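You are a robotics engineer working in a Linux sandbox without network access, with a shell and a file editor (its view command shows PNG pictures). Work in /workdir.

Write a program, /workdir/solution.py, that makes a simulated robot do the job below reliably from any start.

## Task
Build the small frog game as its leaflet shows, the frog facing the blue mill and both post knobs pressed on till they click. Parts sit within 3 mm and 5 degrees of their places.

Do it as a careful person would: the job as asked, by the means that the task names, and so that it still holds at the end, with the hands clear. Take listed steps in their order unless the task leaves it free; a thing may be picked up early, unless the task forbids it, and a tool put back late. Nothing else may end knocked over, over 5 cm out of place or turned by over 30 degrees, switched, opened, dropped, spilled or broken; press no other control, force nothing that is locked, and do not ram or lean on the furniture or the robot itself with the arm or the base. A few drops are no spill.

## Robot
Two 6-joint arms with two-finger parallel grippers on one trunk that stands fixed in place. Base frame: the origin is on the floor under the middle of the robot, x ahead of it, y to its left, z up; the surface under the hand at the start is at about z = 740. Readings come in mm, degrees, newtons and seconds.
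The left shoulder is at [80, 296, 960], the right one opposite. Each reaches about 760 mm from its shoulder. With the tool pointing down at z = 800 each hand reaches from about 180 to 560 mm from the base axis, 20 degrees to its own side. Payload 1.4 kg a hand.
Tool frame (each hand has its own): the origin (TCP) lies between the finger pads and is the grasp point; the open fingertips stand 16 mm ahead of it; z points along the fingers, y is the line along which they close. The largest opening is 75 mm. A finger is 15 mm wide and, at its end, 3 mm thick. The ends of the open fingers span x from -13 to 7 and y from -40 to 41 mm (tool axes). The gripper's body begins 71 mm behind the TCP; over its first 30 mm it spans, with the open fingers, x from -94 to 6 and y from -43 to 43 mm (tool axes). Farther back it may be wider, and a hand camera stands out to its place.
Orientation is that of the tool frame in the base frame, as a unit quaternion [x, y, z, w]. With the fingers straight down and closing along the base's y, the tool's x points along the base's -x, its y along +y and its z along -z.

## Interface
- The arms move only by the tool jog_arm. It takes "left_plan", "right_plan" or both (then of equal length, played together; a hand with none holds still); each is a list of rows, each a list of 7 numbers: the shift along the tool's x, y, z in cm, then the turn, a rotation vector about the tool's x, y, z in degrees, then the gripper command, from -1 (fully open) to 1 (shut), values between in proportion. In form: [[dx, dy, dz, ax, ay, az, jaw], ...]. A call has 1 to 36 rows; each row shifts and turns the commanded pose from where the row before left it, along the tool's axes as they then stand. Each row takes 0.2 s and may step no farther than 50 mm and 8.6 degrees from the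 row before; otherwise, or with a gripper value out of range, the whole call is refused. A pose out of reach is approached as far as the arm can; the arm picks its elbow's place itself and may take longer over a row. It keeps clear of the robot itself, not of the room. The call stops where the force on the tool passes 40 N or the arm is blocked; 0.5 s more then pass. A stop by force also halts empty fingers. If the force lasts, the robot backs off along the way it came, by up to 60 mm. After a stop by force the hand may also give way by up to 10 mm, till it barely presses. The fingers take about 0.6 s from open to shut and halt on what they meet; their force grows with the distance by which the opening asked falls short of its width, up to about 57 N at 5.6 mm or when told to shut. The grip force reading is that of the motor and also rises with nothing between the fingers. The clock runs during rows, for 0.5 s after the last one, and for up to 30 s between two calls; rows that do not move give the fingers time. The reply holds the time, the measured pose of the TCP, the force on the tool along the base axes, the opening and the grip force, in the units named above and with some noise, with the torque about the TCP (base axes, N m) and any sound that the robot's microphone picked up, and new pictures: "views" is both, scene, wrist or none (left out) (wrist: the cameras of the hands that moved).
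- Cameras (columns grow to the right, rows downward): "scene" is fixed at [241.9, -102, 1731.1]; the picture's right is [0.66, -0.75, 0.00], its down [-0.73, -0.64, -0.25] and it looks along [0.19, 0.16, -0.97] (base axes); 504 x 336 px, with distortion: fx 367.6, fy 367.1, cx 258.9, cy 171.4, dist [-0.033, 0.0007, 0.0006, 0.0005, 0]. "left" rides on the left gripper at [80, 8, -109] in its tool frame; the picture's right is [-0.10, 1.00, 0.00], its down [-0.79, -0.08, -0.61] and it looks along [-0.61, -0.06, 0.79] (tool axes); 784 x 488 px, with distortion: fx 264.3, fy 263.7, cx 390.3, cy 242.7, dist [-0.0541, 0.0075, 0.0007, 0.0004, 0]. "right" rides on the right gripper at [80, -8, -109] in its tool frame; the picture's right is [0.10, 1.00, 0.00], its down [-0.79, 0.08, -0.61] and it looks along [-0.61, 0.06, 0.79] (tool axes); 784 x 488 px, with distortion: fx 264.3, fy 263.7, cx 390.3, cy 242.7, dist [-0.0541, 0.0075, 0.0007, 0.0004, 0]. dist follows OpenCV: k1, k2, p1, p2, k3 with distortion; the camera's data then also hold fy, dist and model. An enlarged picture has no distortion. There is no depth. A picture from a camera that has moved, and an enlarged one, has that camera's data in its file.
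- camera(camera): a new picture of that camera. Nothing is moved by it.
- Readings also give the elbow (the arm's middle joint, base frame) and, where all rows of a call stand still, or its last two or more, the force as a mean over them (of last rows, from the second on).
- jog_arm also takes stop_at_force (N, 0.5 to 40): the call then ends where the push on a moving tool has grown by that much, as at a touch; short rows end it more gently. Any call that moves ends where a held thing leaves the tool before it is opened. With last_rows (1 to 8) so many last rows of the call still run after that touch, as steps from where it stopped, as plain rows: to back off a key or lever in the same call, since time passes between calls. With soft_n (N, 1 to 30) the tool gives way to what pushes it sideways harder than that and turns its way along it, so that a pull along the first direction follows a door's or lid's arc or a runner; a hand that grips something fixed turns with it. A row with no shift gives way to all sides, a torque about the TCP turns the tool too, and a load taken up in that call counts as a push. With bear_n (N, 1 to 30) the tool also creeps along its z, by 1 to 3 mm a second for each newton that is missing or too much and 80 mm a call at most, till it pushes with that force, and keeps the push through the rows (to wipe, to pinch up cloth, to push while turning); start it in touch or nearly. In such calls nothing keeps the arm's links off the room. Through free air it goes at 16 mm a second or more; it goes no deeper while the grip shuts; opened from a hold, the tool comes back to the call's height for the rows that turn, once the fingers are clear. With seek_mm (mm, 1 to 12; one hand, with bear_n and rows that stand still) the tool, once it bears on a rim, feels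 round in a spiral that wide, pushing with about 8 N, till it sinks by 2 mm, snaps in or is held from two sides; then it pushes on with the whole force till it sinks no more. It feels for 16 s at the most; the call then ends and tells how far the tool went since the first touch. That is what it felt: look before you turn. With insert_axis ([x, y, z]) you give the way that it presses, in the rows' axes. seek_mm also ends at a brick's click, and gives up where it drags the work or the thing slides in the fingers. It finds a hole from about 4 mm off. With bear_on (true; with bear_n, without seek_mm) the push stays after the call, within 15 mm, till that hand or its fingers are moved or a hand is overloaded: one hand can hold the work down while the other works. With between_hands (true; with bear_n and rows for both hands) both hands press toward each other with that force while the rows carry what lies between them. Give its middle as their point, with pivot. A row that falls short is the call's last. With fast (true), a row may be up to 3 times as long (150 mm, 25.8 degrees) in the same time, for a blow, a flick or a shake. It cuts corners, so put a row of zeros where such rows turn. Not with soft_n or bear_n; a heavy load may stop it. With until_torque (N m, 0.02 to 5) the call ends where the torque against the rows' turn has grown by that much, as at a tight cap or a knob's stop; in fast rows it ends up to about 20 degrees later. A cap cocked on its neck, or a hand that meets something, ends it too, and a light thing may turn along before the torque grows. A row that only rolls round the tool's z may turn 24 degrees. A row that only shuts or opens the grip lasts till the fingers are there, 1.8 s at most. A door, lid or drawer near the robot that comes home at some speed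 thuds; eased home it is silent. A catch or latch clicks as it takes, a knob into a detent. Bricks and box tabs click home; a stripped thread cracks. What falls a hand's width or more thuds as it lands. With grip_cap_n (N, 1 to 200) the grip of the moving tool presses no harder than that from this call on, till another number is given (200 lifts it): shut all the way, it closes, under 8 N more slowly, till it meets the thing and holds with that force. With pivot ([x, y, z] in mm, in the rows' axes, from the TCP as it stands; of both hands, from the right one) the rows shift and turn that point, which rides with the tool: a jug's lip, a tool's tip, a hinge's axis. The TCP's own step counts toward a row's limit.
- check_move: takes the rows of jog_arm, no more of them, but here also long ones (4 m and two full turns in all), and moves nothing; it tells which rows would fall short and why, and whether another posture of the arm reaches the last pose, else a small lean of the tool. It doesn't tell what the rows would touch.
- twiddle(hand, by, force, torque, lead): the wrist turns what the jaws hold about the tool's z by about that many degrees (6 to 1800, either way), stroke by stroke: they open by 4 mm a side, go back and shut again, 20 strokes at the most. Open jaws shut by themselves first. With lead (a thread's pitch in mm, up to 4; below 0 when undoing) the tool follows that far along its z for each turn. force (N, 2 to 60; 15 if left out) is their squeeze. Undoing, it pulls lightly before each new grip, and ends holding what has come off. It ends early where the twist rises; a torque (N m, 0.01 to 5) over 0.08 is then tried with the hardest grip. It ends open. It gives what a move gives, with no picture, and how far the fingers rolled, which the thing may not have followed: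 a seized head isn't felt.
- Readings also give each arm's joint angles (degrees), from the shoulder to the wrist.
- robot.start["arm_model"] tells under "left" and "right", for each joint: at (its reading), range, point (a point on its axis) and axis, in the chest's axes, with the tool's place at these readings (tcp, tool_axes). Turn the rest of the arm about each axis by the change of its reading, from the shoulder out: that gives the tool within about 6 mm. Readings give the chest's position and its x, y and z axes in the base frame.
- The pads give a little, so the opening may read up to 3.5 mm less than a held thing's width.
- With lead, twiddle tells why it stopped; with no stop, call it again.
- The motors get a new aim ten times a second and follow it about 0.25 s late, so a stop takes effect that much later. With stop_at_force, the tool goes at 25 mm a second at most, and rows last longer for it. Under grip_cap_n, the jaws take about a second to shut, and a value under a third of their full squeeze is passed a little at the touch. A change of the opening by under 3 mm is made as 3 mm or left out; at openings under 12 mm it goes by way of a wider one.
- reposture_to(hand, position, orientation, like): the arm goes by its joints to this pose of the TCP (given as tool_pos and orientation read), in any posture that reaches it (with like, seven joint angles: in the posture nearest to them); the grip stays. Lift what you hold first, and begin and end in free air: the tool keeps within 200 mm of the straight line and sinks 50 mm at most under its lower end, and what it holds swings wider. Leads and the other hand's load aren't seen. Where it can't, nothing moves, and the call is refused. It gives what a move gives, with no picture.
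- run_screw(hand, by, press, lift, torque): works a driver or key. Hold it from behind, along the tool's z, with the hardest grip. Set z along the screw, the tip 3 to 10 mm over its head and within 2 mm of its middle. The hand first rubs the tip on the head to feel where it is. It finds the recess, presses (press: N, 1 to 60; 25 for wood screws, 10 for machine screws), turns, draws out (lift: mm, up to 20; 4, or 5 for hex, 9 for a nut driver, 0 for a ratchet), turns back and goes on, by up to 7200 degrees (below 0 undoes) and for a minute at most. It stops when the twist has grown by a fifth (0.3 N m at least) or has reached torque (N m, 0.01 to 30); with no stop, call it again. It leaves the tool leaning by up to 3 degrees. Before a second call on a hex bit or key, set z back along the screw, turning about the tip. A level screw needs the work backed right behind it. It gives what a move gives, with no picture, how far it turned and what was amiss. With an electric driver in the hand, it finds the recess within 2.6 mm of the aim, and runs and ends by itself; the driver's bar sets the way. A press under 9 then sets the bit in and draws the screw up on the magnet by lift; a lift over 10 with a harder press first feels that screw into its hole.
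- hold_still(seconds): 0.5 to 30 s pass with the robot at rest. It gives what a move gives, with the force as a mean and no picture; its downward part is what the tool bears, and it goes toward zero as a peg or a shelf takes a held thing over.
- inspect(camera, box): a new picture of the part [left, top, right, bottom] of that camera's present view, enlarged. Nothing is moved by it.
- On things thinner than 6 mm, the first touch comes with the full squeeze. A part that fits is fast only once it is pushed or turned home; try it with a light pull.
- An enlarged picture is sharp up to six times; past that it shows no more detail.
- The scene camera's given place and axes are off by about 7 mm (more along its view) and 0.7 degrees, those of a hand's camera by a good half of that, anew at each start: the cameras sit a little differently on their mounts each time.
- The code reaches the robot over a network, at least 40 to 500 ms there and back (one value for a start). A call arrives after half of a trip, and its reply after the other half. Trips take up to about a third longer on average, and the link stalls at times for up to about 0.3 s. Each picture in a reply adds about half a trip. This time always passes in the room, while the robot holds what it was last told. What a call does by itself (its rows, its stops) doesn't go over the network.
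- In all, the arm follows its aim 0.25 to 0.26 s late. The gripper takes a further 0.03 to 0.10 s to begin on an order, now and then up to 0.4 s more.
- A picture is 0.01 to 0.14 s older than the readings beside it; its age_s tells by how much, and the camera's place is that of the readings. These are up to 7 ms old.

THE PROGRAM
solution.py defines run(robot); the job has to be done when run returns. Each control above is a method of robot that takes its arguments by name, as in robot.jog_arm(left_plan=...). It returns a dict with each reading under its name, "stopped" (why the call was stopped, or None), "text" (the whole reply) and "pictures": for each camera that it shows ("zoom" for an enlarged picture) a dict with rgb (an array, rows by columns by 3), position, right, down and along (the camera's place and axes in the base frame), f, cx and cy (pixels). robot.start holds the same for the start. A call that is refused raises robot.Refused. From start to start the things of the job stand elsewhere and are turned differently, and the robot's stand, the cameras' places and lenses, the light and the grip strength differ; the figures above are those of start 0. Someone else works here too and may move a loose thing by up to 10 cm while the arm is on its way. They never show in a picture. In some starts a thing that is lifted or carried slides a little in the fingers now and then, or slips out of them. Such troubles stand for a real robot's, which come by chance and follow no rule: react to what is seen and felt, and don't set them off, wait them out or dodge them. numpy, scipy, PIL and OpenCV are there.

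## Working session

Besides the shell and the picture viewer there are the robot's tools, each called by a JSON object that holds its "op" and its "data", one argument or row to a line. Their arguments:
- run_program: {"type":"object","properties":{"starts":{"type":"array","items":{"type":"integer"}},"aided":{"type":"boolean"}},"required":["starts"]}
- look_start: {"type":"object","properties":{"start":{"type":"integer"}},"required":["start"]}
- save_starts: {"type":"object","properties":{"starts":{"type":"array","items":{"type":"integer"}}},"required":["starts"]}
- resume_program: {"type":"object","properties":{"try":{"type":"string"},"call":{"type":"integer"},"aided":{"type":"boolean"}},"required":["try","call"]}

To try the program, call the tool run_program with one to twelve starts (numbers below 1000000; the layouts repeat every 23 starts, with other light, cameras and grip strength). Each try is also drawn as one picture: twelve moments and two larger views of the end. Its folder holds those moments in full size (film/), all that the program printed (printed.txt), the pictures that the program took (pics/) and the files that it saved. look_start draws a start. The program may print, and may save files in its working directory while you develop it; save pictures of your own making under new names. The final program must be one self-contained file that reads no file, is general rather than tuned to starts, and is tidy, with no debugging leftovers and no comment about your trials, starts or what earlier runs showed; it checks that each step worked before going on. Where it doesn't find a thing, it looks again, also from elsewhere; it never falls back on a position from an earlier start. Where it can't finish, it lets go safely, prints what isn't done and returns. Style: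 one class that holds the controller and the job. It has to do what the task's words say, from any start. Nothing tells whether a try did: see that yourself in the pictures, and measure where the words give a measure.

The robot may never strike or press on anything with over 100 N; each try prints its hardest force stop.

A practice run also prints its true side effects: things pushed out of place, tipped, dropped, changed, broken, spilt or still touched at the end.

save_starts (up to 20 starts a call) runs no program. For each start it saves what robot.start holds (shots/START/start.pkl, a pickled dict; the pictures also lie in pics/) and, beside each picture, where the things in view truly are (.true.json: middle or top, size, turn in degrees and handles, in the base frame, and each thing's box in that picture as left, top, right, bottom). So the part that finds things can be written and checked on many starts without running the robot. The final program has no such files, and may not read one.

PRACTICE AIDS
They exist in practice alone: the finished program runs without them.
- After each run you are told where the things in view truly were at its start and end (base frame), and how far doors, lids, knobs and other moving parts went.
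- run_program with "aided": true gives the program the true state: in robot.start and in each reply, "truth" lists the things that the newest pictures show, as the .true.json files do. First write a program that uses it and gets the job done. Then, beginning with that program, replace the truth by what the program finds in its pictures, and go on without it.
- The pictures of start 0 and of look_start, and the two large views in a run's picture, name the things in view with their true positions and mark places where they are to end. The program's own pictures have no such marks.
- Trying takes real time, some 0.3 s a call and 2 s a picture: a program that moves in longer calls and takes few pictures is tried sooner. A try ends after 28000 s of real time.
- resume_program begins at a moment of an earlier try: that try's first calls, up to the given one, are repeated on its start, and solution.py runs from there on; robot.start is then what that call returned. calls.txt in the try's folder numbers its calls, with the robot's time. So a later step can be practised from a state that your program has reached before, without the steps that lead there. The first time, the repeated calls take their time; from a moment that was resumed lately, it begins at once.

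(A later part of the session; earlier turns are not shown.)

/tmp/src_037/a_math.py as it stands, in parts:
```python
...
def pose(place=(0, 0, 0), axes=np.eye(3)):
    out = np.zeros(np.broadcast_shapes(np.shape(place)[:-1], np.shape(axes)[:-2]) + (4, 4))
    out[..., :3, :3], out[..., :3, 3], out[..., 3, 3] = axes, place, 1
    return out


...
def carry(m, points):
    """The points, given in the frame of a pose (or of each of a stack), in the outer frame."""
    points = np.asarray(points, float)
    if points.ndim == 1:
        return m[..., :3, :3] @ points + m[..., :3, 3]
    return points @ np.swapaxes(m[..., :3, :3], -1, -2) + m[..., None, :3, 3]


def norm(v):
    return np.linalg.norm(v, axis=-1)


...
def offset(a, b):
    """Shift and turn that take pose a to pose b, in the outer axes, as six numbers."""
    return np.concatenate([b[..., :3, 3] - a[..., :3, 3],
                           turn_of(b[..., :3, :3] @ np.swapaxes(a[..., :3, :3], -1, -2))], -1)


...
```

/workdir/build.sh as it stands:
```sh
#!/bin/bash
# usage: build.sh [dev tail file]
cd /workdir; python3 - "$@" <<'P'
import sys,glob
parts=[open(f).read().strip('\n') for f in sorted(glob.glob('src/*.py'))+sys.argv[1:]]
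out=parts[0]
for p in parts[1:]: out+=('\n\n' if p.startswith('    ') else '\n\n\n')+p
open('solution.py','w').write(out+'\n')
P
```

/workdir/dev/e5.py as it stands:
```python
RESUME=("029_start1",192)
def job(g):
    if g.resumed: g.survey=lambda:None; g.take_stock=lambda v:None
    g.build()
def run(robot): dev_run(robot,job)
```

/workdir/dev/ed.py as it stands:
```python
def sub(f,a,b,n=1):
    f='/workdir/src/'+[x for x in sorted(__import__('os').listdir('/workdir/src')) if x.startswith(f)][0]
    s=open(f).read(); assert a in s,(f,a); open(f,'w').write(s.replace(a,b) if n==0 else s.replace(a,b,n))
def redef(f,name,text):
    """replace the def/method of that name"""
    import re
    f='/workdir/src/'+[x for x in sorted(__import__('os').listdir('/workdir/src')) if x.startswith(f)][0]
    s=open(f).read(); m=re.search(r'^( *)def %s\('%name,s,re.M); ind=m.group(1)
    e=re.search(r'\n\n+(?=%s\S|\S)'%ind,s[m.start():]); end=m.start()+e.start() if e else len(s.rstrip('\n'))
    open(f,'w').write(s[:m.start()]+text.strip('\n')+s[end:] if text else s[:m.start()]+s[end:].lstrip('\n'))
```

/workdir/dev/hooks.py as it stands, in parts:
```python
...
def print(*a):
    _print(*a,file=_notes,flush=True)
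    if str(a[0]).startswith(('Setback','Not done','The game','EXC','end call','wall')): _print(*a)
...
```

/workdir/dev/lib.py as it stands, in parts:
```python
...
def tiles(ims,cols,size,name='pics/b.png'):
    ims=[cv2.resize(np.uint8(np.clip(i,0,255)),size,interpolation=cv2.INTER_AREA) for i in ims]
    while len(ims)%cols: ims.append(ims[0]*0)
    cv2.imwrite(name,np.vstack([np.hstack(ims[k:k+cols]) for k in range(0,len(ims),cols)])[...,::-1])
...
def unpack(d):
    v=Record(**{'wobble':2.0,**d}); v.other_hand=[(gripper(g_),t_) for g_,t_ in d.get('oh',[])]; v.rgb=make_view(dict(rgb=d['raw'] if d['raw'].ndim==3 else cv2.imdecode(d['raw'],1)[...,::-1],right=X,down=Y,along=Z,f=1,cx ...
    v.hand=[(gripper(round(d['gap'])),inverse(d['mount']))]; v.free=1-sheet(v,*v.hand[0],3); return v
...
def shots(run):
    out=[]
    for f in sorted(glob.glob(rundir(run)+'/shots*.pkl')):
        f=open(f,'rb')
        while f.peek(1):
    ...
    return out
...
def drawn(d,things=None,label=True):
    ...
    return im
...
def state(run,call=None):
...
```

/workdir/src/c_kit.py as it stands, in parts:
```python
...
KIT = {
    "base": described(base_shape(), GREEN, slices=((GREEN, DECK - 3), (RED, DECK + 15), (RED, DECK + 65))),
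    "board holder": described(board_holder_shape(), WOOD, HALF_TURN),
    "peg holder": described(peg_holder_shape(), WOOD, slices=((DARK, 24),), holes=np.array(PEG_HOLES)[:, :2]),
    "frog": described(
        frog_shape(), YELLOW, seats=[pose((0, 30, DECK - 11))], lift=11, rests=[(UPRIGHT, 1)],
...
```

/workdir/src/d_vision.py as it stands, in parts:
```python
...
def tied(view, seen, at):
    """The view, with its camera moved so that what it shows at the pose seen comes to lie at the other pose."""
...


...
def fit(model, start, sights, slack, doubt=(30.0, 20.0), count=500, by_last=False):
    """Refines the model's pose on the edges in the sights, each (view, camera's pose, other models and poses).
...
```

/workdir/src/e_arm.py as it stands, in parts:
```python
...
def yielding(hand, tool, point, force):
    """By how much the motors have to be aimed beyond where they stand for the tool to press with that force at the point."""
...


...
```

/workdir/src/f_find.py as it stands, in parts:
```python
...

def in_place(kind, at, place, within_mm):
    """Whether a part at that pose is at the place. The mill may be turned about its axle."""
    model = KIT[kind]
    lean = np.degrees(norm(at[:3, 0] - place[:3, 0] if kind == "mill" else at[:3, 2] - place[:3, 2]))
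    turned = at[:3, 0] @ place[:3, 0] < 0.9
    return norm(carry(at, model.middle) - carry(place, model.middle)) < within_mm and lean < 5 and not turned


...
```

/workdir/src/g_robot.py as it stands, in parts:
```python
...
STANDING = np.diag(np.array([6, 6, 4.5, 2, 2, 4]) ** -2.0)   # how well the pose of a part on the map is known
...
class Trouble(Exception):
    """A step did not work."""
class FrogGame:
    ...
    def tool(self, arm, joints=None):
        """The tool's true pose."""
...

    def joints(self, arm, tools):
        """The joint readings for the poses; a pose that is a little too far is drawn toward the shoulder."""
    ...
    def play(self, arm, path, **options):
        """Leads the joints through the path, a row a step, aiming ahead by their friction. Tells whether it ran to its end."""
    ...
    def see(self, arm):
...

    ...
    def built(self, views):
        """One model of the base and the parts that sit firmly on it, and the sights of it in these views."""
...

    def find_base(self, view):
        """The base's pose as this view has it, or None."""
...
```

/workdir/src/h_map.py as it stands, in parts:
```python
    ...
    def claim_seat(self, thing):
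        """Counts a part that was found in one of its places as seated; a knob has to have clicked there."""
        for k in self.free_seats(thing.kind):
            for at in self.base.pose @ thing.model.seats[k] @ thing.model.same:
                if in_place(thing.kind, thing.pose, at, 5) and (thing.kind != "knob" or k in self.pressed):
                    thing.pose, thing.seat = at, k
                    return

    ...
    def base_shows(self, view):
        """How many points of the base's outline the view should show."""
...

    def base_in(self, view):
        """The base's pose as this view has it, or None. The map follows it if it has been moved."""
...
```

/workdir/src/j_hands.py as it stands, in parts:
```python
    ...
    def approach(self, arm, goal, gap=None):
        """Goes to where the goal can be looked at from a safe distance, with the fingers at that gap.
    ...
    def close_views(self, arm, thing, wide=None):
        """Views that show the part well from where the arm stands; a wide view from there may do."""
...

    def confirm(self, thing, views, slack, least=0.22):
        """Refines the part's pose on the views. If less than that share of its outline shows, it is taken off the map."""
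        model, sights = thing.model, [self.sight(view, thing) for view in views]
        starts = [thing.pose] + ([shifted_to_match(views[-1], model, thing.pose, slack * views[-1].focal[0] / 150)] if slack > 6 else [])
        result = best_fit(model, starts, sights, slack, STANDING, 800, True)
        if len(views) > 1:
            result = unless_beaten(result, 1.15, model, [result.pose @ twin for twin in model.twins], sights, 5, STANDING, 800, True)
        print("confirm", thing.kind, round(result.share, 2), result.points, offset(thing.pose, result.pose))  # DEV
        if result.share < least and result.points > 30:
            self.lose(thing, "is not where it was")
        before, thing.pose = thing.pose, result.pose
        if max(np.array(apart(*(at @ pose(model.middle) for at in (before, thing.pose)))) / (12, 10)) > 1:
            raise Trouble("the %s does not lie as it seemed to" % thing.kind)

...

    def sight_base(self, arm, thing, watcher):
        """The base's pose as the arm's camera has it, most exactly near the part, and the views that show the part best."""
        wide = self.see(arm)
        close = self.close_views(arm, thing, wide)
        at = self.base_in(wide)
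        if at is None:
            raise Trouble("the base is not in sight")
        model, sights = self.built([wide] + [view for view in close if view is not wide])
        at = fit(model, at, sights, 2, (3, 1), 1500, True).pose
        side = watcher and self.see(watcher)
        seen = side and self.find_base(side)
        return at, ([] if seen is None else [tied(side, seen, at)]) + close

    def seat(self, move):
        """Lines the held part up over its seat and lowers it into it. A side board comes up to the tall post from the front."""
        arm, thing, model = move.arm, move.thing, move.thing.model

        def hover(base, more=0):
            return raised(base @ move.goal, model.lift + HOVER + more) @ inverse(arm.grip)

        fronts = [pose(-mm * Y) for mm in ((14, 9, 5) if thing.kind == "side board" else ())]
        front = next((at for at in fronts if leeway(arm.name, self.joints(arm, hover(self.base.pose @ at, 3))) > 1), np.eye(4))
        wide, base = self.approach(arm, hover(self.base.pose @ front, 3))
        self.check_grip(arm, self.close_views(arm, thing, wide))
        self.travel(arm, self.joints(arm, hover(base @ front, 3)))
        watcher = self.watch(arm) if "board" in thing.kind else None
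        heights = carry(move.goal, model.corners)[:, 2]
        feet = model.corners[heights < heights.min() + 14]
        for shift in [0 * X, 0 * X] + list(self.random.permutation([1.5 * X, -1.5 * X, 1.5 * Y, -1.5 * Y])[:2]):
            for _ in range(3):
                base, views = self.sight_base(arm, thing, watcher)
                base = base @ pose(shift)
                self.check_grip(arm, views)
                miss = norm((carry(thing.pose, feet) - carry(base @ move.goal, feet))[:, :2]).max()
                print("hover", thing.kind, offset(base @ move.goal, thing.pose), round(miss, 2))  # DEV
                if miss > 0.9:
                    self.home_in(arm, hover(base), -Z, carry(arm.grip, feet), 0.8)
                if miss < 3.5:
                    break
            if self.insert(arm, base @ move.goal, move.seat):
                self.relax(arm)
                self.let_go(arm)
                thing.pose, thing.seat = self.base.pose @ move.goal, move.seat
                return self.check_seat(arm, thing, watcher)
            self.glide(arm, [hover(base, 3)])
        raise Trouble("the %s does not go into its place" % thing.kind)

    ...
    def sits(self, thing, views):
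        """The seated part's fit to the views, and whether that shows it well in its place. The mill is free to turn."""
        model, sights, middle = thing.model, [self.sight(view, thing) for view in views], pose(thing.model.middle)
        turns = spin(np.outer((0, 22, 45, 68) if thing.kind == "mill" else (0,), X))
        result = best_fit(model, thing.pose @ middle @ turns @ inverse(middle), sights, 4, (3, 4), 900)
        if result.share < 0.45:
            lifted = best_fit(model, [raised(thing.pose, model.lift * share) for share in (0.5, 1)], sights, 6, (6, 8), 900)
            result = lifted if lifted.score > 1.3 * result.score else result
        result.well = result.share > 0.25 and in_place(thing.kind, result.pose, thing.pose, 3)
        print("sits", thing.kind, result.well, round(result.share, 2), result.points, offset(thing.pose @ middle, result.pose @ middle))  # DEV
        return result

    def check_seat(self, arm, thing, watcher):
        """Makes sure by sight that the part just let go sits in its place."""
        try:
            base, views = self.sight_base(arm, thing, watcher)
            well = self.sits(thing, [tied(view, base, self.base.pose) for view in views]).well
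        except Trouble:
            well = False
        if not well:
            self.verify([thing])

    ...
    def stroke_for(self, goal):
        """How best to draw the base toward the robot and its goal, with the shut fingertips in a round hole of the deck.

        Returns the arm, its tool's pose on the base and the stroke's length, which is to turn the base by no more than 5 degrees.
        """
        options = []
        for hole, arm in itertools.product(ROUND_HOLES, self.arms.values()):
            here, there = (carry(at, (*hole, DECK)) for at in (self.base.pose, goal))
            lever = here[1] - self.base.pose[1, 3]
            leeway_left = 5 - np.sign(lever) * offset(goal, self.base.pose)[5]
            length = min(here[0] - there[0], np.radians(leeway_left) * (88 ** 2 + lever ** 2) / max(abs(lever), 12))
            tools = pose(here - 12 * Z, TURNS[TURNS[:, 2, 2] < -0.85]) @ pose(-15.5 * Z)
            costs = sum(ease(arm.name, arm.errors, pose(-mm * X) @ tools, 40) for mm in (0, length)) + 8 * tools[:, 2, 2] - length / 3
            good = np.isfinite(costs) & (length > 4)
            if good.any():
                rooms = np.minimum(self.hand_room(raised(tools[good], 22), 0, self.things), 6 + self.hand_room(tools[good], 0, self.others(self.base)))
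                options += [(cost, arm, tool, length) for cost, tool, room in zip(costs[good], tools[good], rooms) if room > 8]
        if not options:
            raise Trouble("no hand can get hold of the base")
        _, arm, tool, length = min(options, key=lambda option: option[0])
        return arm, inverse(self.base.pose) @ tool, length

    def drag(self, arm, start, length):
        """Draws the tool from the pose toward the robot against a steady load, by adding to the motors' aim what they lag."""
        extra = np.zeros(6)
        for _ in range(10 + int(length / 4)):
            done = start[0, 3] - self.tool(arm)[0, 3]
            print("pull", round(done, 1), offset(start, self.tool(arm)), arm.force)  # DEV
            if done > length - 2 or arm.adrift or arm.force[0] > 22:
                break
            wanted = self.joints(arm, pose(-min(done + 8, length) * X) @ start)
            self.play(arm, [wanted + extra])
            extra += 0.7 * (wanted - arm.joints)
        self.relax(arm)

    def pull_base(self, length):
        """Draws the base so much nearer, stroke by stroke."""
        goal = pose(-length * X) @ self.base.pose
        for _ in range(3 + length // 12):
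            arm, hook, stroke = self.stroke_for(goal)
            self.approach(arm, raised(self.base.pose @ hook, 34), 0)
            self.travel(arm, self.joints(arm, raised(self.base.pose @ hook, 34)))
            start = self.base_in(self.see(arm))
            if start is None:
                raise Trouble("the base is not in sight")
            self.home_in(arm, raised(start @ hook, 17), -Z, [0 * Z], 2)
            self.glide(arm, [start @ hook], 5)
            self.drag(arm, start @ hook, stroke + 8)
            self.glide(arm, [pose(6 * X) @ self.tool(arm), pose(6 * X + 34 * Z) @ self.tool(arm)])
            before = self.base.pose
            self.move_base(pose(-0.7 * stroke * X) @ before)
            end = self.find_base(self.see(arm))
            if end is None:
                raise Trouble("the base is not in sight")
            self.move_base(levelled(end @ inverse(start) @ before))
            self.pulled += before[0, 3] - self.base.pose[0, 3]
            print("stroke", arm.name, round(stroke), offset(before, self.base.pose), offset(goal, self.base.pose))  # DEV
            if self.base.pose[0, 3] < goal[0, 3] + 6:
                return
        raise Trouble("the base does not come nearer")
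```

```bash
cd /workdir && export OMP_NUM_THREADS=1; python3 - <<'P'
exec(open('dev/lib.py').read())
run='038_start19'; S=shots(run); ims=[]
g=state(run,599)
for d in S:
    if d['dist'] is not None and d['held']=='knob' and (570<d['call']<620 or 675<d['call']<700):
        v=unpack(d); v.arm=g.arms[d['arm']]; m,s=g.built([v]); r=fit(m,g.base.pose,s,20,(20,2)); print(d['call'],r.points,round(r.share,2),offset(g.base.pose,r.pose))
        if d['call'] in (574,577): ims.append(drawn(d))
ims.append(drawn([d for d in S if d['call']==578][0]))
tiles(ims[-2:],2,(784,488))
P
sed -n '/== call 664/,/== call 718/p' runs/038_start19/notes.txt | cut -c1-130 | grep -v 'in hand'
```

```text
574 179 0.51 [ 0.01 -1.08  1.24 -0.39 -0.42  0.74]
577 76 0.61 [-0.64  1.11  0.01  0.41 -0.33  0.63]
580 171 0.52 [ 0.69 -0.64  1.23 -0.24 -0.64  0.82]
583 91 0.57 [-1.09  0.23 -0.17  0.37 -0.27  0.81]
587 568 0.6 [-1.78 -0.09  1.74 -0.11  0.22  0.58]
614 174 0.5 [ 0.23 -0.94  1.5  -0.39 -0.62  0.73]
617 77 0.62 [-1.07  1.44 -0.08  0.62 -0.19  0.81]
680 238 0.48 [-0.23 -0.79  0.4   0.02 -0.33  0.76]
683 223 0.26 [-2.7   1.07  1.76  0.03  1.04 -0.38]
694 241 0.28 [-1.78  0.96  0.88  0.33  0.36  0.42]
699 215 0.28 [-2.59  1.13  0.92  0.16  0.72 -0.38]
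== call 664 t=1358 cpu=528 PICK knob left w22 d9 sq1 c1.2 tilt 25 from (299 156 740 y147 t1) to 1
confirm knob 0.82 250 [-0.4  0.2 -1.2  0.  -0.3 -0. ]
confirm knob 0.81 462 [ 0.4  0.1  0.2  0.1 -0.1 -0.1]
confirm knob 0.8 669 [ 0.3  0.2  0.2  0.2 -0.1 -0. ]
gripped knob 22.3 20.9 1.2
  slid? 0.44 0.45 [-0.3  1.1 -0.8 -0.6 -0.2 -0.1]
  -- put, call 677
hover knob [-3.  -1.4 19.   0.6 -1.4  0.9] 3.48
entered [ 1.3  0.9  7.8  0.  -0.5  0.3] [2.2, -2.5, 4.0]
  wiggle 4 [ 1.8 -0.4  7.2  0.4 -0.9  0.2] [0.3, -0.8, 3.3] False
  wiggle 6 [ 1.1 -0.9  6.7  0.5 -1.   0.2] [2.4, -2.8, 3.9] False
  wiggle 7 [ 0.4 -1.7  6.4  0.2 -0.8  0.1] [2.9, -4.3, 4.4] False
hover knob [ 5.4  1.1 20.6  0.3  1.4 -0.5] 5.63
hover knob [-2.6  1.8 14.2  0.5 -1.3  0.7] 3.28
entered [ 0.1  1.   7.4  0.2 -0.4  0. ] [1.4, -3.0, 5.0]
  wiggle 4 [ 0.2  1.6  7.2  0.6 -0.1  0.7] [2.0, -3.5, 5.7] False
  wiggle 6 [-0.   1.8  5.4  0.6 -0.2  0.6] [2.3, -3.4, 6.2] False
  wiggle 7 [-1.   1.7  0.1  0.8  0.2  0.5] [4.8, -3.8, 3.3] False
lowered [-1.8  1.2  0.2  0.8  0.   0.2] [2.6, -2.5, 0.1]
  press 3 [-1.7 -1.7 -1.   0.1  0.4 -0.2] [0.6, 0.0, 3.8] False
  press 6 [-2.5 -1.5 -2.1  0.2  0.8 -0.1] [-5.0, 4.1, 5.8] False
  press 9 [-2.3 -1.8 -2.8  0.1  0.8 -0.2] [1.2, -1.0, 11.1] False
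  press 12 [-3.1 -1.6 -3.7  0.3  1.1 -0.2] [-0.8, -1.1, 12.4] False
  press 15 [-3.3 -1.4 -4.4  0.2  1.2 -0.2] [1.7, -2.9, 16.6] False
  press 18 [-3.6 -1.6 -6.1  0.1  1.3 -0.4] [0.9, -2.0, 18.9] True
sits knob True 0.75 241 [ 0.7  0.5 -1.3  0.1  0.1 -0.4]
== call 718 t=1448 cpu=547 PICK knob left w22 d9 sq1 c3.0 tilt 40 from (604 65 740 y-163 t0) to 0
```

View /workdir/pics/b.png

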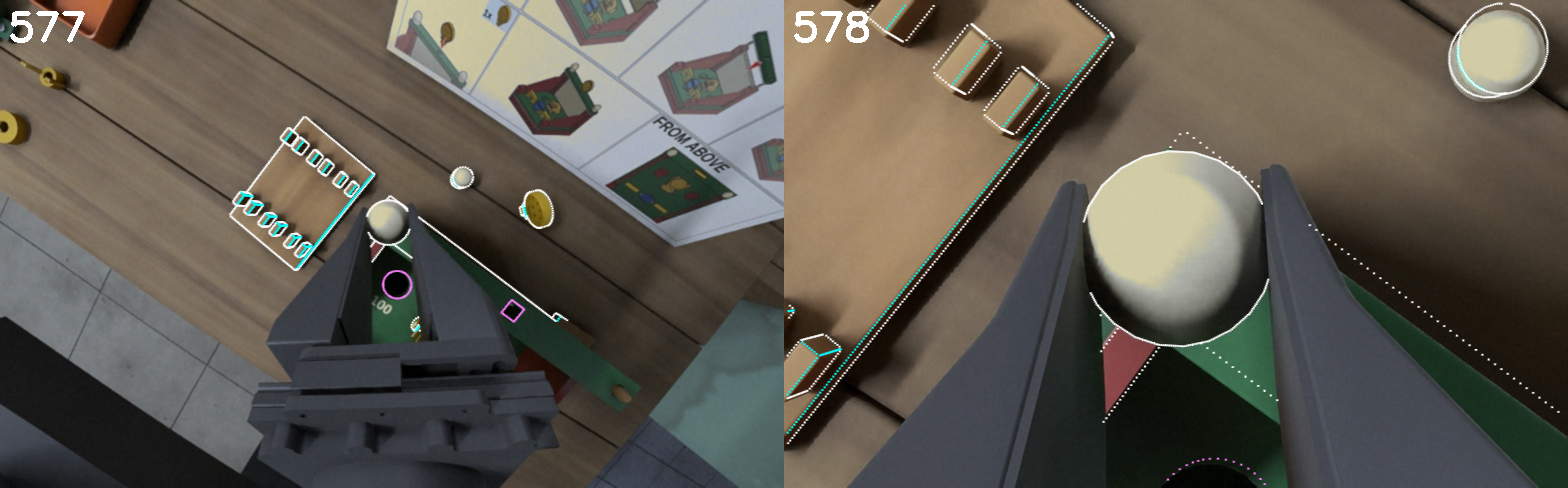

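```bash
cd /workdir && export OMP_NUM_THREADS=1; cat > /tmp/ed12.py <<'P'
exec(open('/workdir/dev/ed.py').read())
sub('j','''least=0.22):
        """Refines the part's pose on the views. If less than that share of its outline shows, it is taken off the map."""''',
'''least=0.17):
        """Refines the part's pose on the views. If the last one shows less than that share of its outline, it is taken off the map."""''')
sub('j','''        print("confirm", thing.kind, round(result.share, 2), result.points, offset(thing.pose, result.pose))  # DEV
        if result.share < least and result.points > 30:''','''        last = fit(model, result.pose, sights[-1:], 1, STANDING)
        print("confirm", thing.kind, round(result.share, 2), round(last.share, 2), result.points, offset(thing.pose, result.pose))  # DEV
        if last.share < max(least, 0.5 * result.share) and last.points > 25:''')
sub('j','''in_place(thing.kind, result.pose, thing.pose, 3)''','''in_place(thing.kind, result.pose, thing.pose)''')
sub('h','''in_place(thing.kind, thing.pose, at, 5)''','''in_place(thing.kind, thing.pose, at)''')
redef('f','in_place','''
def in_place(kind, at, place):
    """Whether a part seen at that pose is so near the place that it has to be in its seat. The mill may be turned about its axle."""
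    model = KIT[kind]
    lean = np.degrees(norm(at[:3, 0] - place[:3, 0] if kind == "mill" else at[:3, 2] - place[:3, 2]))
    turned = at[:3, 0] @ place[:3, 0] < 0.9
    return norm((carry(at, model.middle) - carry(place, model.middle)) / (6, 6, 4.2)) < 1 and lean < 6 and not turned
''')
sub('j','''        extra = np.zeros(6)
        for _ in range(10 + int(length / 4)):
            done = start[0, 3] - self.tool(arm)[0, 3]''','''        start = self.tool(arm)
        give, extra = yielding(arm.name, start, start[:3, 3], -X), np.zeros(6)
        for k in range(14 + int(length / 4)):
            done = start[0, 3] - self.tool(arm)[0, 3]''')
sub('j','''    def drag(self, arm, start, length):
        """Draws the tool from the pose toward''','''    def drag(self, arm, length):
        """Draws the tool toward''')
sub('j','''            wanted = self.joints(arm, pose(-min(done + 8, length) * X) @ start)
            self.play(arm, [wanted + extra])
            extra += 0.7 * (wanted - arm.joints)
''','''            wanted = self.joints(arm, pose(-min(done + 8, length + 2) * X) @ start)
            self.play(arm, [wanted + extra])
            stuck = start[0, 3] - self.tool(arm)[0, 3] < done + 2
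            extra += 0.7 * (wanted - arm.joints) + 0.8 * stuck * give
''')
sub('j','for k in range(14 +','for _ in range(14 +')
sub('j','self.drag(arm, start @ hook, stroke + 8)','self.drag(arm, stroke + 11)')
sub('j','(88 ** 2 + lever ** 2)','(110 ** 2 + lever ** 2)')
sub('j','goal[0, 3] + 6:','goal[0, 3] + 8:')
redef('j','sight_base','''
    def sight_base(self, arm, thing, watcher, expected):
        """The base's pose as the arm's camera has it, most exactly near the part, and the views that show the part best.

        Where the hand hides most of the base, what shows has to bear out the expected pose.
        """
        wide = self.see(arm)
        close = self.close_views(arm, thing, wide)
        found = self.base_in(wide)
        model, sights = self.built([wide] + [view for view in close if view is not wide])
        result = fit(model, expected if found is None else found, sights, 2, (3, 1), 1500, True)
        if found is None or self.base_shows(wide) < 40:
            result = fit(model, expected, sights, 4, (2, 0.4), 1500, True)
            print("  little base", found is None, self.base_shows(wide), round(result.share, 2), result.points, offset(expected, result.pose))  # DEV
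            if result.share < 0.2:
                raise Trouble("the base is not in sight")
        side = watcher and self.see(watcher)
        seen = side and self.find_base(side)
        return result.pose, ([] if seen is None else [tied(side, seen, result.pose)]) + close
''')
sub('j','''        result = fit(model, expected if found is None else found, sights, 2, (3, 1), 1500, True)
        if found is None or self.base_shows(wide) < 40:
''','''        if found is not None and self.base_shows(wide) > 30:
            result = fit(model, found, sights, 2, (3, 1), 1500, True)
        else:
''')
sub('j','''                base, views = self.sight_base(arm, thing, watcher)
                base = base @ pose(shift)''','''                seen, views = self.sight_base(arm, thing, watcher, seen)
                base = seen @ pose(shift)''')
sub('j','''        wide, base = self.approach(arm, hover(self.base.pose @ front, 3))''','''        wide, seen = self.approach(arm, hover(self.base.pose @ front, 3))''')
sub('j','''hover(base @ front, 3)))''','''hover(seen @ front, 3)))''')
sub('j','''return self.check_seat(arm, thing, watcher)''','''return self.check_seat(arm, thing, watcher, seen)''')
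sub('j','''def check_seat(self, arm, thing, watcher):''','''def check_seat(self, arm, thing, watcher, base):''')
sub('j','''            base, views = self.sight_base(arm, thing, watcher)
''','''            base, views = self.sight_base(arm, thing, watcher, base)
''')
P
python3 /tmp/ed12.py; python3 - <<'P'
exec(open('dev/lib.py').read())
for run in ('038_start19','038_start0','038_start18'):
  S=shots(run); g=state(run); out=[]
  for d in S:
    if d['dist'] is not None and d['held'] in('knob','sun','rail'):
        v=unpack(d); g.base.pose=d['things'][0][1]; out.append('%s%d'%(d['held'][0],g.base_shows(v)))
  print(run,*out)
P
./build.sh dev/hooks.py dev/e5.py; grep -c wiggle runs/038*/notes.txt; grep -h 'press.*True' runs/038*/notes.txt
```

```text
038_start19 r142 r355 r235 r116 r201 r186 r181 k115 k47 k112 k48 k317 k120 k50 k214 k64 k56 k337 k191 k110 k108 k103 k47 k77 s125 s170
038_start0 s304 r99 r222 r181 k209 k119 k112 k110 k55 k85 s253 s251
038_start18 r137 r328 r132 s254 r109 r180 r193 r196 k176 k130 k21 k62 s74 s168
runs/038_start0/notes.txt:17
runs/038_start14/notes.txt:21
runs/038_start18/notes.txt:10
runs/038_start19/notes.txt:22
runs/038_start2/notes.txt:0
runs/038_start21/notes.txt:20
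runs/038_start3/notes.txt:13
runs/038_start6/notes.txt:21
  press 12 [-3.  -1.6 -4.1 -0.2  1.1 -0.4] [-0.1, 0.5, 11.5] True
  press 18 [-3.7  2.1 -7.8  0.8  1.  -0.1] [-2.1, 1.7, 16.8] True
  press 15 [-2.8  1.1 -4.8  0.6  0.9 -0.3] [-0.8, -0.3, 16.2] True
  press 12 [-1.5  3.  -5.2  0.9  1.1  0.4] [0.3, -0.2, 11.6] True
  press 15 [-2.2  0.2 -5.5  0.3  1.  -0.1] [1.2, 1.6, 15.6] True
  press 12 [-2.8  1.9 -5.7  0.5  0.6  0.1] [1.7, -1.6, 13.8] True
  press 18 [-3.6 -1.6 -6.1  0.1  1.3 -0.4] [0.9, -2.0, 18.9] True
  press 21 [ -5.5   3.1 -10.4   1.2   1.3  -0.3] [2.2, -2.2, 21.0] True
  press 12 [-0.9  1.6 -6.2  0.7  0.7  0.1] [2.1, -1.7, 11.1] True
  press 21 [ -4.7   3.1 -13.6   1.3   1.6   0.1] [-1.3, 1.2, 19.0] True
  press 21 [-0.   1.  -4.7  0.6  0.3 -0. ] [-2.5, 1.4, 20.6] True
  press 12 [-0.6  1.4 -5.9  1.1  1.   0.3] [1.2, -0.7, 12.3] True
  press 21 [-2.7  2.9 -7.3  0.8  1.   0.1] [-0.3, 0.3, 20.9] True
  press 15 [-2.3  1.8 -5.   0.6  0.6  0.1] [1.7, -0.2, 16.8] True
```

```bash
cd /workdir && sed -i 's/self.base_shows(wide) > 30:/self.base_shows(wide) > 70:/' src/j_hands.py && ./build.sh dev/hooks.py dev/e5.py && python3 -c "import solution" && rm -f notes.txt
```

```text
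(no output)
```

{"op": "run_program", "data": {
  "starts": [54,57,58,61,62,63,66,68]
}}

```text
start 54: the program ran to its end; ended at 1657 s after 751 calls; force stops 0; side effects: none; picture: runs/039_start54/film.png
truly, at the start (base frame, mm): small frog game base middle [467.0, -70.0, 818.0], turned -95.0 degrees; brass frog middle [640.0, -317.0, 764.0], turned -178.0 degrees; blue mill middle [658.0, -234.0, 753.0], turned 152.0 degrees; yellow bridge middle [464.0, -333.0, 760.0], turned 1.0 degrees; sloping side board middle [523.0, 125.0, 785.0], turned 6.0 degrees; yellow bridge middle [599.0, -251.0, 760.0], turned -112.0 degrees; sloping side board middle [519.0, 162.0, 785.0], turned 6.0 degrees; lettered back board middle [515.0, 200.0, 794.0], turned 6.0 degrees; top rail middle [323.0, -38.0, 746.0], turned 96.0 degrees; yellow sun middle [482.0, -209.0, 757.0], turned -89.0 degrees; post knob middle [384.0, 246.0, 753.0], turned 125.0 degrees; post knob middle [384.0, 79.0, 753.0], turned 62.0 degrees; peg holder middle [399.0, -264.0, 752.0], turned -91.0 degrees; board holder middle [519.0, 162.0, 754.0], turned 6.0 degrees
truly, at the end (base frame, mm): small frog game base middle [467.0, -70.0, 818.0], turned -95.0 degrees; brass frog middle [492.0, -72.0, 797.0], turned -94.0 degrees; blue mill middle [418.0, -66.0, 807.0], turned -95.0 degrees; yellow bridge middle [413.0, -123.0, 794.0], turned -96.0 degrees; sloping side board middle [475.0, 29.0, 820.0], turned -5.0 degrees; yellow bridge middle [423.0, -8.0, 794.0], turned -95.0 degrees; sloping side board middle [460.0, -168.0, 820.0], turned -5.0 degrees; lettered back board middle [551.0, -77.0, 829.0], turned 85.0 degrees; top rail middle [551.0, -76.0, 881.0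], turned -95.0 degrees; yellow sun middle [552.0, -76.0, 903.0], turned -95.0 degrees; post knob middle [559.0, 22.0, 901.0], turned 150.0 degrees; post knob middle [543.0, -175.0, 901.0], turned -34.0 degrees; peg holder middle [399.0, -264.0, 752.0], turned -91.0 degrees; brass follower middle [330.0, 494.0, 745.0], turned -93.0 degrees; piston spacer middle [340.0, 600.0, 752.0], turned -90.0 degrees; board holder middle [518.0, 159.0, 754.0], turned 6.0 degrees
Setback: the frog was not between the fingers as it should be
Setback: the mill is not where it was
Setback: the bridge does not go into its place
Setback: the sun was not between the fingers as it should be
The game is built.
end call 751 t=1657 cpu=634
wall 2701 mem 559

start 57: the program ran to its end; ended at 1411 s after 446 calls; force stops 0; side effects: fg bridge1 on the floor; picture: runs/039_start57/film.png
truly, at the start (base frame, mm): small frog game base middle [505.0, 20.0, 818.0], turned -90.0 degrees; brass frog middle [504.0, -232.0, 764.0], turned 14.0 degrees; blue mill middle [646.0, -91.0, 753.0], turned -65.0 degrees; yellow bridge middle [432.0, -254.0, 760.0], turned -83.0 degrees; sloping side board middle [552.0, 197.0, 785.0], turned -2.0 degrees; yellow bridge middle [316.0, -121.0, 760.0], turned 106.0 degrees; sloping side board middle [553.0, 235.0, 785.0], turned -2.0 degrees; lettered back board middle [554.0, 273.0, 794.0], turned -2.0 degrees; top rail middle [371.0, 20.0, 746.0], turned -92.0 degrees; yellow sun middle [588.0, -135.0, 752.0], turned 7.0 degrees; post knob middle [324.0, -23.0, 753.0], turned 60.0 degrees; post knob middle [467.0, 341.0, 753.0], turned 172.0 degrees; brass follower middle [390.0, 600.0, 745.0], turned -90.0 degrees; peg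 holder middle [465.0, -160.0, 752.0], turned -90.0 degrees; piston wing nut middle [480.0, 570.0, 751.0], turned -90.0 degrees; piston spacer middle [390.0, 700.0, 752.0], turned -90.0 degrees
truly, at the end (base frame, mm): small frog game base middle [482.0, 19.0, 818.0], turned -90.0 degrees; brass frog middle [507.0, 19.0, 797.0], turned -91.0 degrees; yellow bridge middle [432.0, -254.0, 760.0], turned -83.0 degrees; sloping side board middle [552.0, 197.0, 785.0], turned -2.0 degrees; yellow bridge middle [277.0, -126.0, 6.0], turned 161.0 degrees; sloping side board middle [553.0, 235.0, 785.0], turned -2.0 degrees; lettered back board middle [554.0, 273.0, 794.0], turned -2.0 degrees; top rail middle [361.0, 221.0, 746.0], turned 72.0 degrees; yellow sun middle [588.0, -137.0, 752.0], turned 8.0 degrees; post knob middle [216.0, 17.0, 57.0], turned 15.0 degrees; post knob middle [467.0, 341.0, 753.0], turned 172.0 degrees; peg holder middle [465.0, -160.0, 752.0], turned -90.0 degrees; board holder middle [553.0, 235.0, 754.0], turned -2.0 degrees
Setback: the mill was not between the fingers as it should be
Setback: the mill was not between the fingers as it should be
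Setback: the mill was not between the fingers as it should be
Setback: the mill was not between the fingers as it should be
Setback: the sun cannot be got at as it seems to lie
Setback: the mill was not between the fingers as it should be
Setback: the mill has slipped out of the fingers
Setback: not found: mill, bridge, knob
Not done: mill, bridge, bridge, side board, side board, back board, rail, knob, knob, sun
end call 446 t=1410 cpu=578
wall 2104 mem 703

start 58: the program ran to its end; ended at 372 s after 100 calls; force stops 0; side effects: none; picture: runs/039_start58/film.png
truly, at the start (base frame, mm): small frog game base middle [472.0, -83.0, 818.0], turned -89.0 degrees; brass frog middle [263.0, 1.0, 763.0], turned 5.0 degrees; blue mill middle [406.0, -365.0, 753.0], turned 95.0 degrees; yellow bridge middle [474.0, -341.0, 760.0], turned -54.0 degrees; sloping side board middle [535.0, 70.0, 785.0], turned 5.0 degrees; yellow bridge middle [648.0, -308.0, 760.0], turned -144.0 degrees; sloping side board middle [532.0, 108.0, 785.0], turned 5.0 degrees; lettered back board middle [528.0, 146.0, 794.0], turned 5.0 degrees; top rail middle [318.0, -60.0, 746.0], turned -98.0 degrees; yellow sun middle [597.0, -254.0, 766.0], turned 34.0 degrees; post knob middle [413.0, 232.0, 753.0], turned 7.0 degrees; post knob middle [307.0, 190.0, 753.0], turned -138.0 degrees; peg holder middle [415.0, -260.0, 752.0], turned -90.0 degrees; board holder middle [532.0, 108.0, 754.0], turned 5.0 degrees
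truly, at the end (base frame, mm): small frog game base middle [472.0, -83.0, 818.0], turned -89.0 degrees; brass frog middle [263.0, 1.0, 763.0], turned 5.0 degrees; blue mill middle [406.0, -365.0, 753.0], turned 95.0 degrees; yellow bridge middle [474.0, -341.0, 760.0], turned -54.0 degrees; sloping side board middle [535.0, 70.0, 785.0], turned 5.0 degrees; yellow bridge middle [648.0, -308.0, 760.0], turned -144.0 degrees; sloping side board middle [532.0, 108.0, 785.0], turned 5.0 degrees; lettered back board middle [528.0, 146.0, 794.0], turned 5.0 degrees; top rail middle [318.0, -60.0, 746.0], turned -98.0 degrees; yellow sun middle [597.0, -254.0, 766.0], turned 34.0 degrees; post knob middle [413.0, 232.0, 753.0], turned 7.0 degrees; post knob middle [307.0, 190.0, 753.0], turned -138.0 degrees; peg holder middle [415.0, -260.0, 752.0], turned -90.0 degrees; piston wing nut middle [430.0, 470.0, 751.0], turned -90.0 degrees; scrap tray middle [550.0, 470.0, 753.0], turned -90.0 degrees; board holder middle [532.0, 108.0, 754.0], turned 5.0 degrees
Setback: no hand can get at the frog
Setback: the frog cannot be got at as it seems to lie
Setback: no hand can get at the frog
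Setback: no hand can get at the frog
Setback: the frog cannot be got at as it seems to lie
Setback: no hand can get at the frog
Setback: no hand can get at the frog
Setback: the frog cannot be got at as it seems to lie
Not done: frog, mill, bridge, bridge, side board, side board, back board, rail, knob, knob, sun
end call 100 t=372 cpu=213
wall 765 mem 553

start 61: the program ran to its end; ended at 1226 s after 591 calls; force stops 0; side effects: none; picture: runs/039_start61/film.png
truly, at the start (base frame, mm): small frog game base middle [450.0, -111.0, 818.0], turned -91.0 degrees; brass frog middle [420.0, -412.0, 764.0], turned 44.0 degrees; blue mill middle [607.0, -211.0, 753.0], turned -131.0 degrees; yellow bridge middle [279.0, -251.0, 763.0], turned 28.0 degrees; sloping side board middle [474.0, 62.0, 785.0], turned -8.0 degrees; yellow bridge middle [578.0, -346.0, 760.0], turned -178.0 degrees; sloping side board middle [479.0, 100.0, 785.0], turned -8.0 degrees; lettered back board middle [484.0, 138.0, 794.0], turned -8.0 degrees; top rail middle [303.0, -148.0, 746.0], turned -78.0 degrees; yellow sun middle [344.0, -389.0, 766.0], turned 167.0 degrees; post knob middle [299.0, 60.0, 753.0], turned -28.0 degrees; post knob middle [366.0, 82.0, 753.0], turned 33.0 degrees; brass follower middle [340.0, 450.0, 745.0], turned -90.0 degrees; peg holder middle [415.0, -310.0, 752.0], turned -90.0 degrees; piston wing nut middle [430.0, 420.0, 751.0], turned -90.0 degrees; piston spacer middle [340.0, 550.0, 752.0], turned -90.0 degrees
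truly, at the end (base frame, mm): small frog game base middle [451.0, -110.0, 818.0], turned -91.0 degrees; brass frog middle [475.0, -111.0, 797.0], turned -91.0 degrees; blue mill middle [401.0, -110.0, 807.0], turned -91.0 degrees; yellow bridge middle [401.0, -52.0, 794.0], turned -92.0 degrees; sloping side board middle [452.0, -12.0, 820.0], turned -1.0 degrees; yellow bridge middle [399.0, -167.0, 794.0], turned -91.0 degrees; sloping side board middle [448.0, -209.0, 820.0], turned -1.0 degrees; lettered back board middle [534.0, -110.0, 829.0], turned 89.0 degrees; top rail middle [534.0, -111.0, 881.0], turned 89.0 degrees; yellow sun middle [534.0, -111.0, 903.0], turned 89.0 degrees; post knob middle [536.0, -12.0, 901.0], turned -96.0 degrees; post knob middle [533.0, -210.0, 901.0], turned 0.0 degrees; brass follower middle [340.0, 450.0, 745.0], turned -90.0 degrees; peg holder middle [415.0, -310.0, 752.0], turned -90.0 degrees; piston wing nut middle [430.0, 420.0, 751.0], turned -90.0 degrees; piston spacer middle [340.0, 550.0, 752.0], turned -90.0 degrees
Setback: the mill does not go into its place
The game is built.
end call 591 t=1226 cpu=361
wall 2042 mem 366

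start 62: the program ran to its end; ended at 1170 s after 571 calls; force stops 0; side effects: none; picture: runs/039_start62/film.png
truly, at the start (base frame, mm): small frog game base middle [432.0, -98.0, 818.0], turned 176.0 degrees; brass frog middle [407.0, -356.0, 764.0], turned 64.0 degrees; blue mill middle [571.0, -382.0, 753.0], turned -122.0 degrees; yellow bridge middle [216.0, -263.0, 746.0], turned 50.0 degrees; sloping side board middle [457.0, 52.0, 785.0], turned -6.0 degrees; yellow bridge middle [226.0, -323.0, 760.0], turned -161.0 degrees; sloping side board middle [461.0, 90.0, 785.0], turned -6.0 degrees; lettered back board middle [465.0, 128.0, 794.0], turned -6.0 degrees; top rail middle [267.0, -59.0, 746.0], turned -93.0 degrees; yellow sun middle [520.0, -314.0, 766.0], turned -145.0 degrees; post knob middle [261.0, 107.0, 753.0], turned -8.0 degrees; post knob middle [494.0, 202.0, 753.0], turned 58.0 degrees; peg holder middle [365.0, -260.0, 752.0], turned -90.0 degrees; board holder middle [461.0, 90.0, 754.0], turned -6.0 degrees
truly, at the end (base frame, mm): small frog game base middle [433.0, -98.0, 818.0], turned 176.0 degrees; brass frog middle [431.0, -123.0, 797.0], turned 176.0 degrees; blue mill middle [435.0, -48.0, 807.0], turned -4.0 degrees; yellow bridge middle [494.0, -52.0, 794.0], turned -4.0 degrees; sloping side board middle [334.0, -92.0, 820.0], turned -94.0 degrees; yellow bridge middle [378.0, -45.0, 794.0], turned 176.0 degrees; sloping side board middle [531.0, -104.0, 820.0], turned -94.0 degrees; lettered back board middle [429.0, -182.0, 829.0], turned -4.0 degrees; top rail middle [427.0, -182.0, 881.0], turned 176.0 degrees; yellow sun middle [427.0, -182.0, 903.0], turned 177.0 degrees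; post knob middle [329.0, -176.0, 901.0], turned -60.0 degrees; post knob middle [526.0, -188.0, 901.0], turned 135.0 degrees; peg holder middle [365.0, -260.0, 752.0], turned -90.0 degrees; brass follower middle [290.0, 500.0, 745.0], turned -90.0 degrees; scrap tray middle [500.0, 470.0, 753.0], turned -90.0 degrees; board holder middle [460.0, 89.0, 754.0], turned -6.0 degrees
The game is built.
end call 571 t=1170 cpu=405
wall 1982 mem 429

start 63: the program ran to its end; ended at 920 s after 484 calls; force stops 0; side effects: none; picture: runs/039_start63/film.png
truly, at the start (base frame, mm): small frog game base middle [466.0, -96.0, 818.0], turned -1.0 degrees; brass frog middle [383.0, -346.0, 764.0], turned 101.0 degrees; blue mill middle [613.0, -355.0, 753.0], turned 124.0 degrees; yellow bridge middle [281.0, -227.0, 760.0], turned 112.0 degrees; sloping side board middle [431.0, 41.0, 785.0], turned -9.0 degrees; yellow bridge middle [614.0, -203.0, 760.0], turned -65.0 degrees; sloping side board middle [437.0, 78.0, 785.0], turned -9.0 degrees; lettered back board middle [442.0, 116.0, 794.0], turned -9.0 degrees; top rail middle [305.0, -54.0, 746.0], turned -83.0 degrees; yellow sun middle [613.0, 3.0, 766.0], turned -62.0 degrees; post knob middle [396.0, 267.0, 753.0], turned 60.0 degrees; post knob middle [586.0, 89.0, 753.0], turned -131.0 degrees; peg holder middle [415.0, -260.0, 752.0], turned -90.0 degrees; brass follower middle [340.0, 500.0, 745.0], turned -90.0 degrees; piston wing nut middle [430.0, 470.0, 751.0], turned -90.0 degrees; piston spacer middle [340.0, 600.0, 752.0], turned -90.0 degrees
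truly, at the end (base frame, mm): small frog game base middle [466.0, -96.0, 818.0], turned -1.0 degrees; brass frog middle [466.0, -72.0, 797.0], turned -1.0 degrees; blue mill middle [467.0, -146.0, 807.0], turned 179.0 degrees; yellow bridge middle [408.0, -146.0, 794.0], turned 179.0 degrees; sloping side board middle [367.0, -96.0, 820.0], turned 89.0 degrees; yellow bridge middle [524.0, -147.0, 794.0], turned 0.0 degrees; sloping side board middle [565.0, -97.0, 820.0], turned 89.0 degrees; lettered back board middle [466.0, -13.0, 829.0], turned -1.0 degrees; top rail middle [468.0, -11.0, 881.0], turned 180.0 degrees; yellow sun middle [468.0, -12.0, 903.0], turned 1.0 degrees; post knob middle [368.0, -11.0, 901.0], turned 56.0 degrees; post knob middle [566.0, -13.0, 901.0], turned 179.0 degrees; peg holder middle [415.0, -260.0, 752.0], turned -90.0 degrees; piston wing nut middle [430.0, 470.0, 751.0], turned -90.0 degrees; scrap tray middle [550.0, 470.0, 753.0], turned -90.0 degrees; board holder middle [436.0, 79.0, 754.0], turned -9.0 degrees
Setback: the rail has slipped out of the fingers
The game is built.
end call 484 t=920 cpu=338
wall 1640 mem 422

start 66: the program ran to its end; ended at 1277 s after 575 calls; force stops 0; side effects: none; picture: runs/039_start66/film.png
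truly, at the start (base frame, mm): small frog game base middle [505.0, -80.0, 818.0], turned -90.0 degrees; brass frog middle [421.0, -326.0, 764.0], turned 98.0 degrees; blue mill middle [316.0, -354.0, 753.0], turned -177.0 degrees; yellow bridge middle [374.0, -44.0, 766.0], turned 179.0 degrees; sloping side board middle [451.0, 120.0, 785.0], turned 4.0 degrees; yellow bridge middle [647.0, -138.0, 760.0], turned 79.0 degrees; sloping side board middle [449.0, 158.0, 785.0], turned 4.0 degrees; lettered back board middle [446.0, 195.0, 794.0], turned 4.0 degrees; top rail middle [362.0, -80.0, 746.0], turned -90.0 degrees; yellow sun middle [637.0, -186.0, 766.0], turned -161.0 degrees; post knob middle [335.0, 134.0, 753.0], turned -66.0 degrees; post knob middle [317.0, 17.0, 753.0], turned 57.0 degrees; board holder middle [449.0, 158.0, 754.0], turned 4.0 degrees; peg holder middle [465.0, -260.0, 752.0], turned -90.0 degrees
truly, at the end (base frame, mm): small frog game base middle [483.0, -81.0, 818.0], turned -95.0 degrees; brass frog middle [508.0, -83.0, 797.0], turned -95.0 degrees; blue mill middle [433.0, -78.0, 807.0], turned -95.0 degrees; yellow bridge middle [427.0, -135.0, 794.0], turned -95.0 degrees; sloping side board middle [490.0, 18.0, 820.0], turned -5.0 degrees; yellow bridge middle [438.0, -19.0, 794.0], turned 85.0 degrees; sloping side board middle [473.0, -179.0, 820.0], turned -5.0 degrees; lettered back board middle [566.0, -87.0, 829.0], turned 85.0 degrees; top rail middle [566.0, -89.0, 881.0], turned -95.0 degrees; yellow sun middle [566.0, -89.0, 903.0], turned 85.0 degrees; post knob middle [575.0, 11.0, 901.0], turned 18.0 degrees; post knob middle [558.0, -187.0, 901.0], turned -153.0 degrees; peg holder middle [465.0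, -260.0, 752.0], turned -90.0 degrees; brass follower middle [390.0, 500.0, 745.0], turned -90.0 degrees; piston wing nut middle [480.0, 470.0, 751.0], turned -90.0 degrees; board holder middle [448.0, 151.0, 754.0], turned 4.0 degrees
Setback: the right arm does not reach
Setback: the sun is not where it was
The game is built.
end call 575 t=1277 cpu=463
wall 2139 mem 540

start 68: the program ran to its end; ended at 2438 s after 855 calls; force stops 0; side effects: none; picture: runs/039_start68/film.png
truly, at the start (base frame, mm): small frog game base middle [455.0, -130.0, 818.0], turned -90.0 degrees; brass frog middle [444.0, -407.0, 764.0], turned -41.0 degrees; blue mill middle [574.0, -336.0, 753.0], turned 107.0 degrees; yellow bridge middle [329.0, -190.0, 746.0], turned 70.0 degrees; sloping side board middle [368.0, 22.0, 785.0], turned 9.0 degrees; yellow bridge middle [581.0, -228.0, 760.0], turned 76.0 degrees; sloping side board middle [362.0, 60.0, 785.0], turned 9.0 degrees; lettered back board middle [357.0, 98.0, 794.0], turned 9.0 degrees; top rail middle [293.0, -133.0, 746.0], turned -96.0 degrees; yellow sun middle [558.0, -405.0, 766.0], turned 65.0 degrees; post knob middle [530.0, 145.0, 753.0], turned 156.0 degrees; post knob middle [590.0, -48.0, 753.0], turned 11.0 degrees; board holder middle [362.0, 60.0, 754.0], turned 9.0 degrees; peg holder middle [415.0, -310.0, 752.0], turned -90.0 degrees
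truly, at the end (base frame, mm): small frog game base middle [460.0, -130.0, 818.0], turned -89.0 degrees; brass frog middle [485.0, -129.0, 797.0], turned -89.0 degrees; blue mill middle [410.0, -130.0, 807.0], turned 92.0 degrees; yellow bridge middle [409.0, -73.0, 794.0], turned -89.0 degrees; sloping side board middle [494.0, -371.0, 757.0], turned 21.0 degrees; yellow bridge middle [411.0, -189.0, 794.0], turned 91.0 degrees; sloping side board middle [456.0, -213.0, 850.0], turned -4.0 degrees; lettered back board middle [486.0, -178.0, 852.0], turned -4.0 degrees; top rail middle [293.0, -133.0, 746.0], turned -97.0 degrees; yellow sun middle [558.0, -405.0, 766.0], turned 65.0 degrees; post knob middle [530.0, 145.0, 753.0], turned 156.0 degrees; post knob middle [313.0, -402.0, 753.0], turned -142.0 degrees; brass follower middle [340.0, 450.0, 745.0], turned -90.0 degrees; peg holder middle [415.0, -310.0, 752.0], turned -90.0 degrees; board holder middle [454.0, -214.0, 818.0], turned -4.0 degrees; piston wing nut middle [430.0, 420.0, 751.0], turned -90.0 degrees
Setback: the bridge is not where it was
Setback: the bridge is not where it was
Setback: the bridge is not where it was
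Setback: the bridge is not where it was
Setback: the base is not in sight
Setback: the base is not in sight
Setback: the base is not in sight
Setback: the base is not in sight
Setback: the side board does not go into its place
Setback: the side board is not where it was
Setback: not found: side board
Setback: not found: side board
Not done: side board, side board, back board, rail, knob, knob, sun
end call 855 t=2438 cpu=889
wall 4186 mem 686
```

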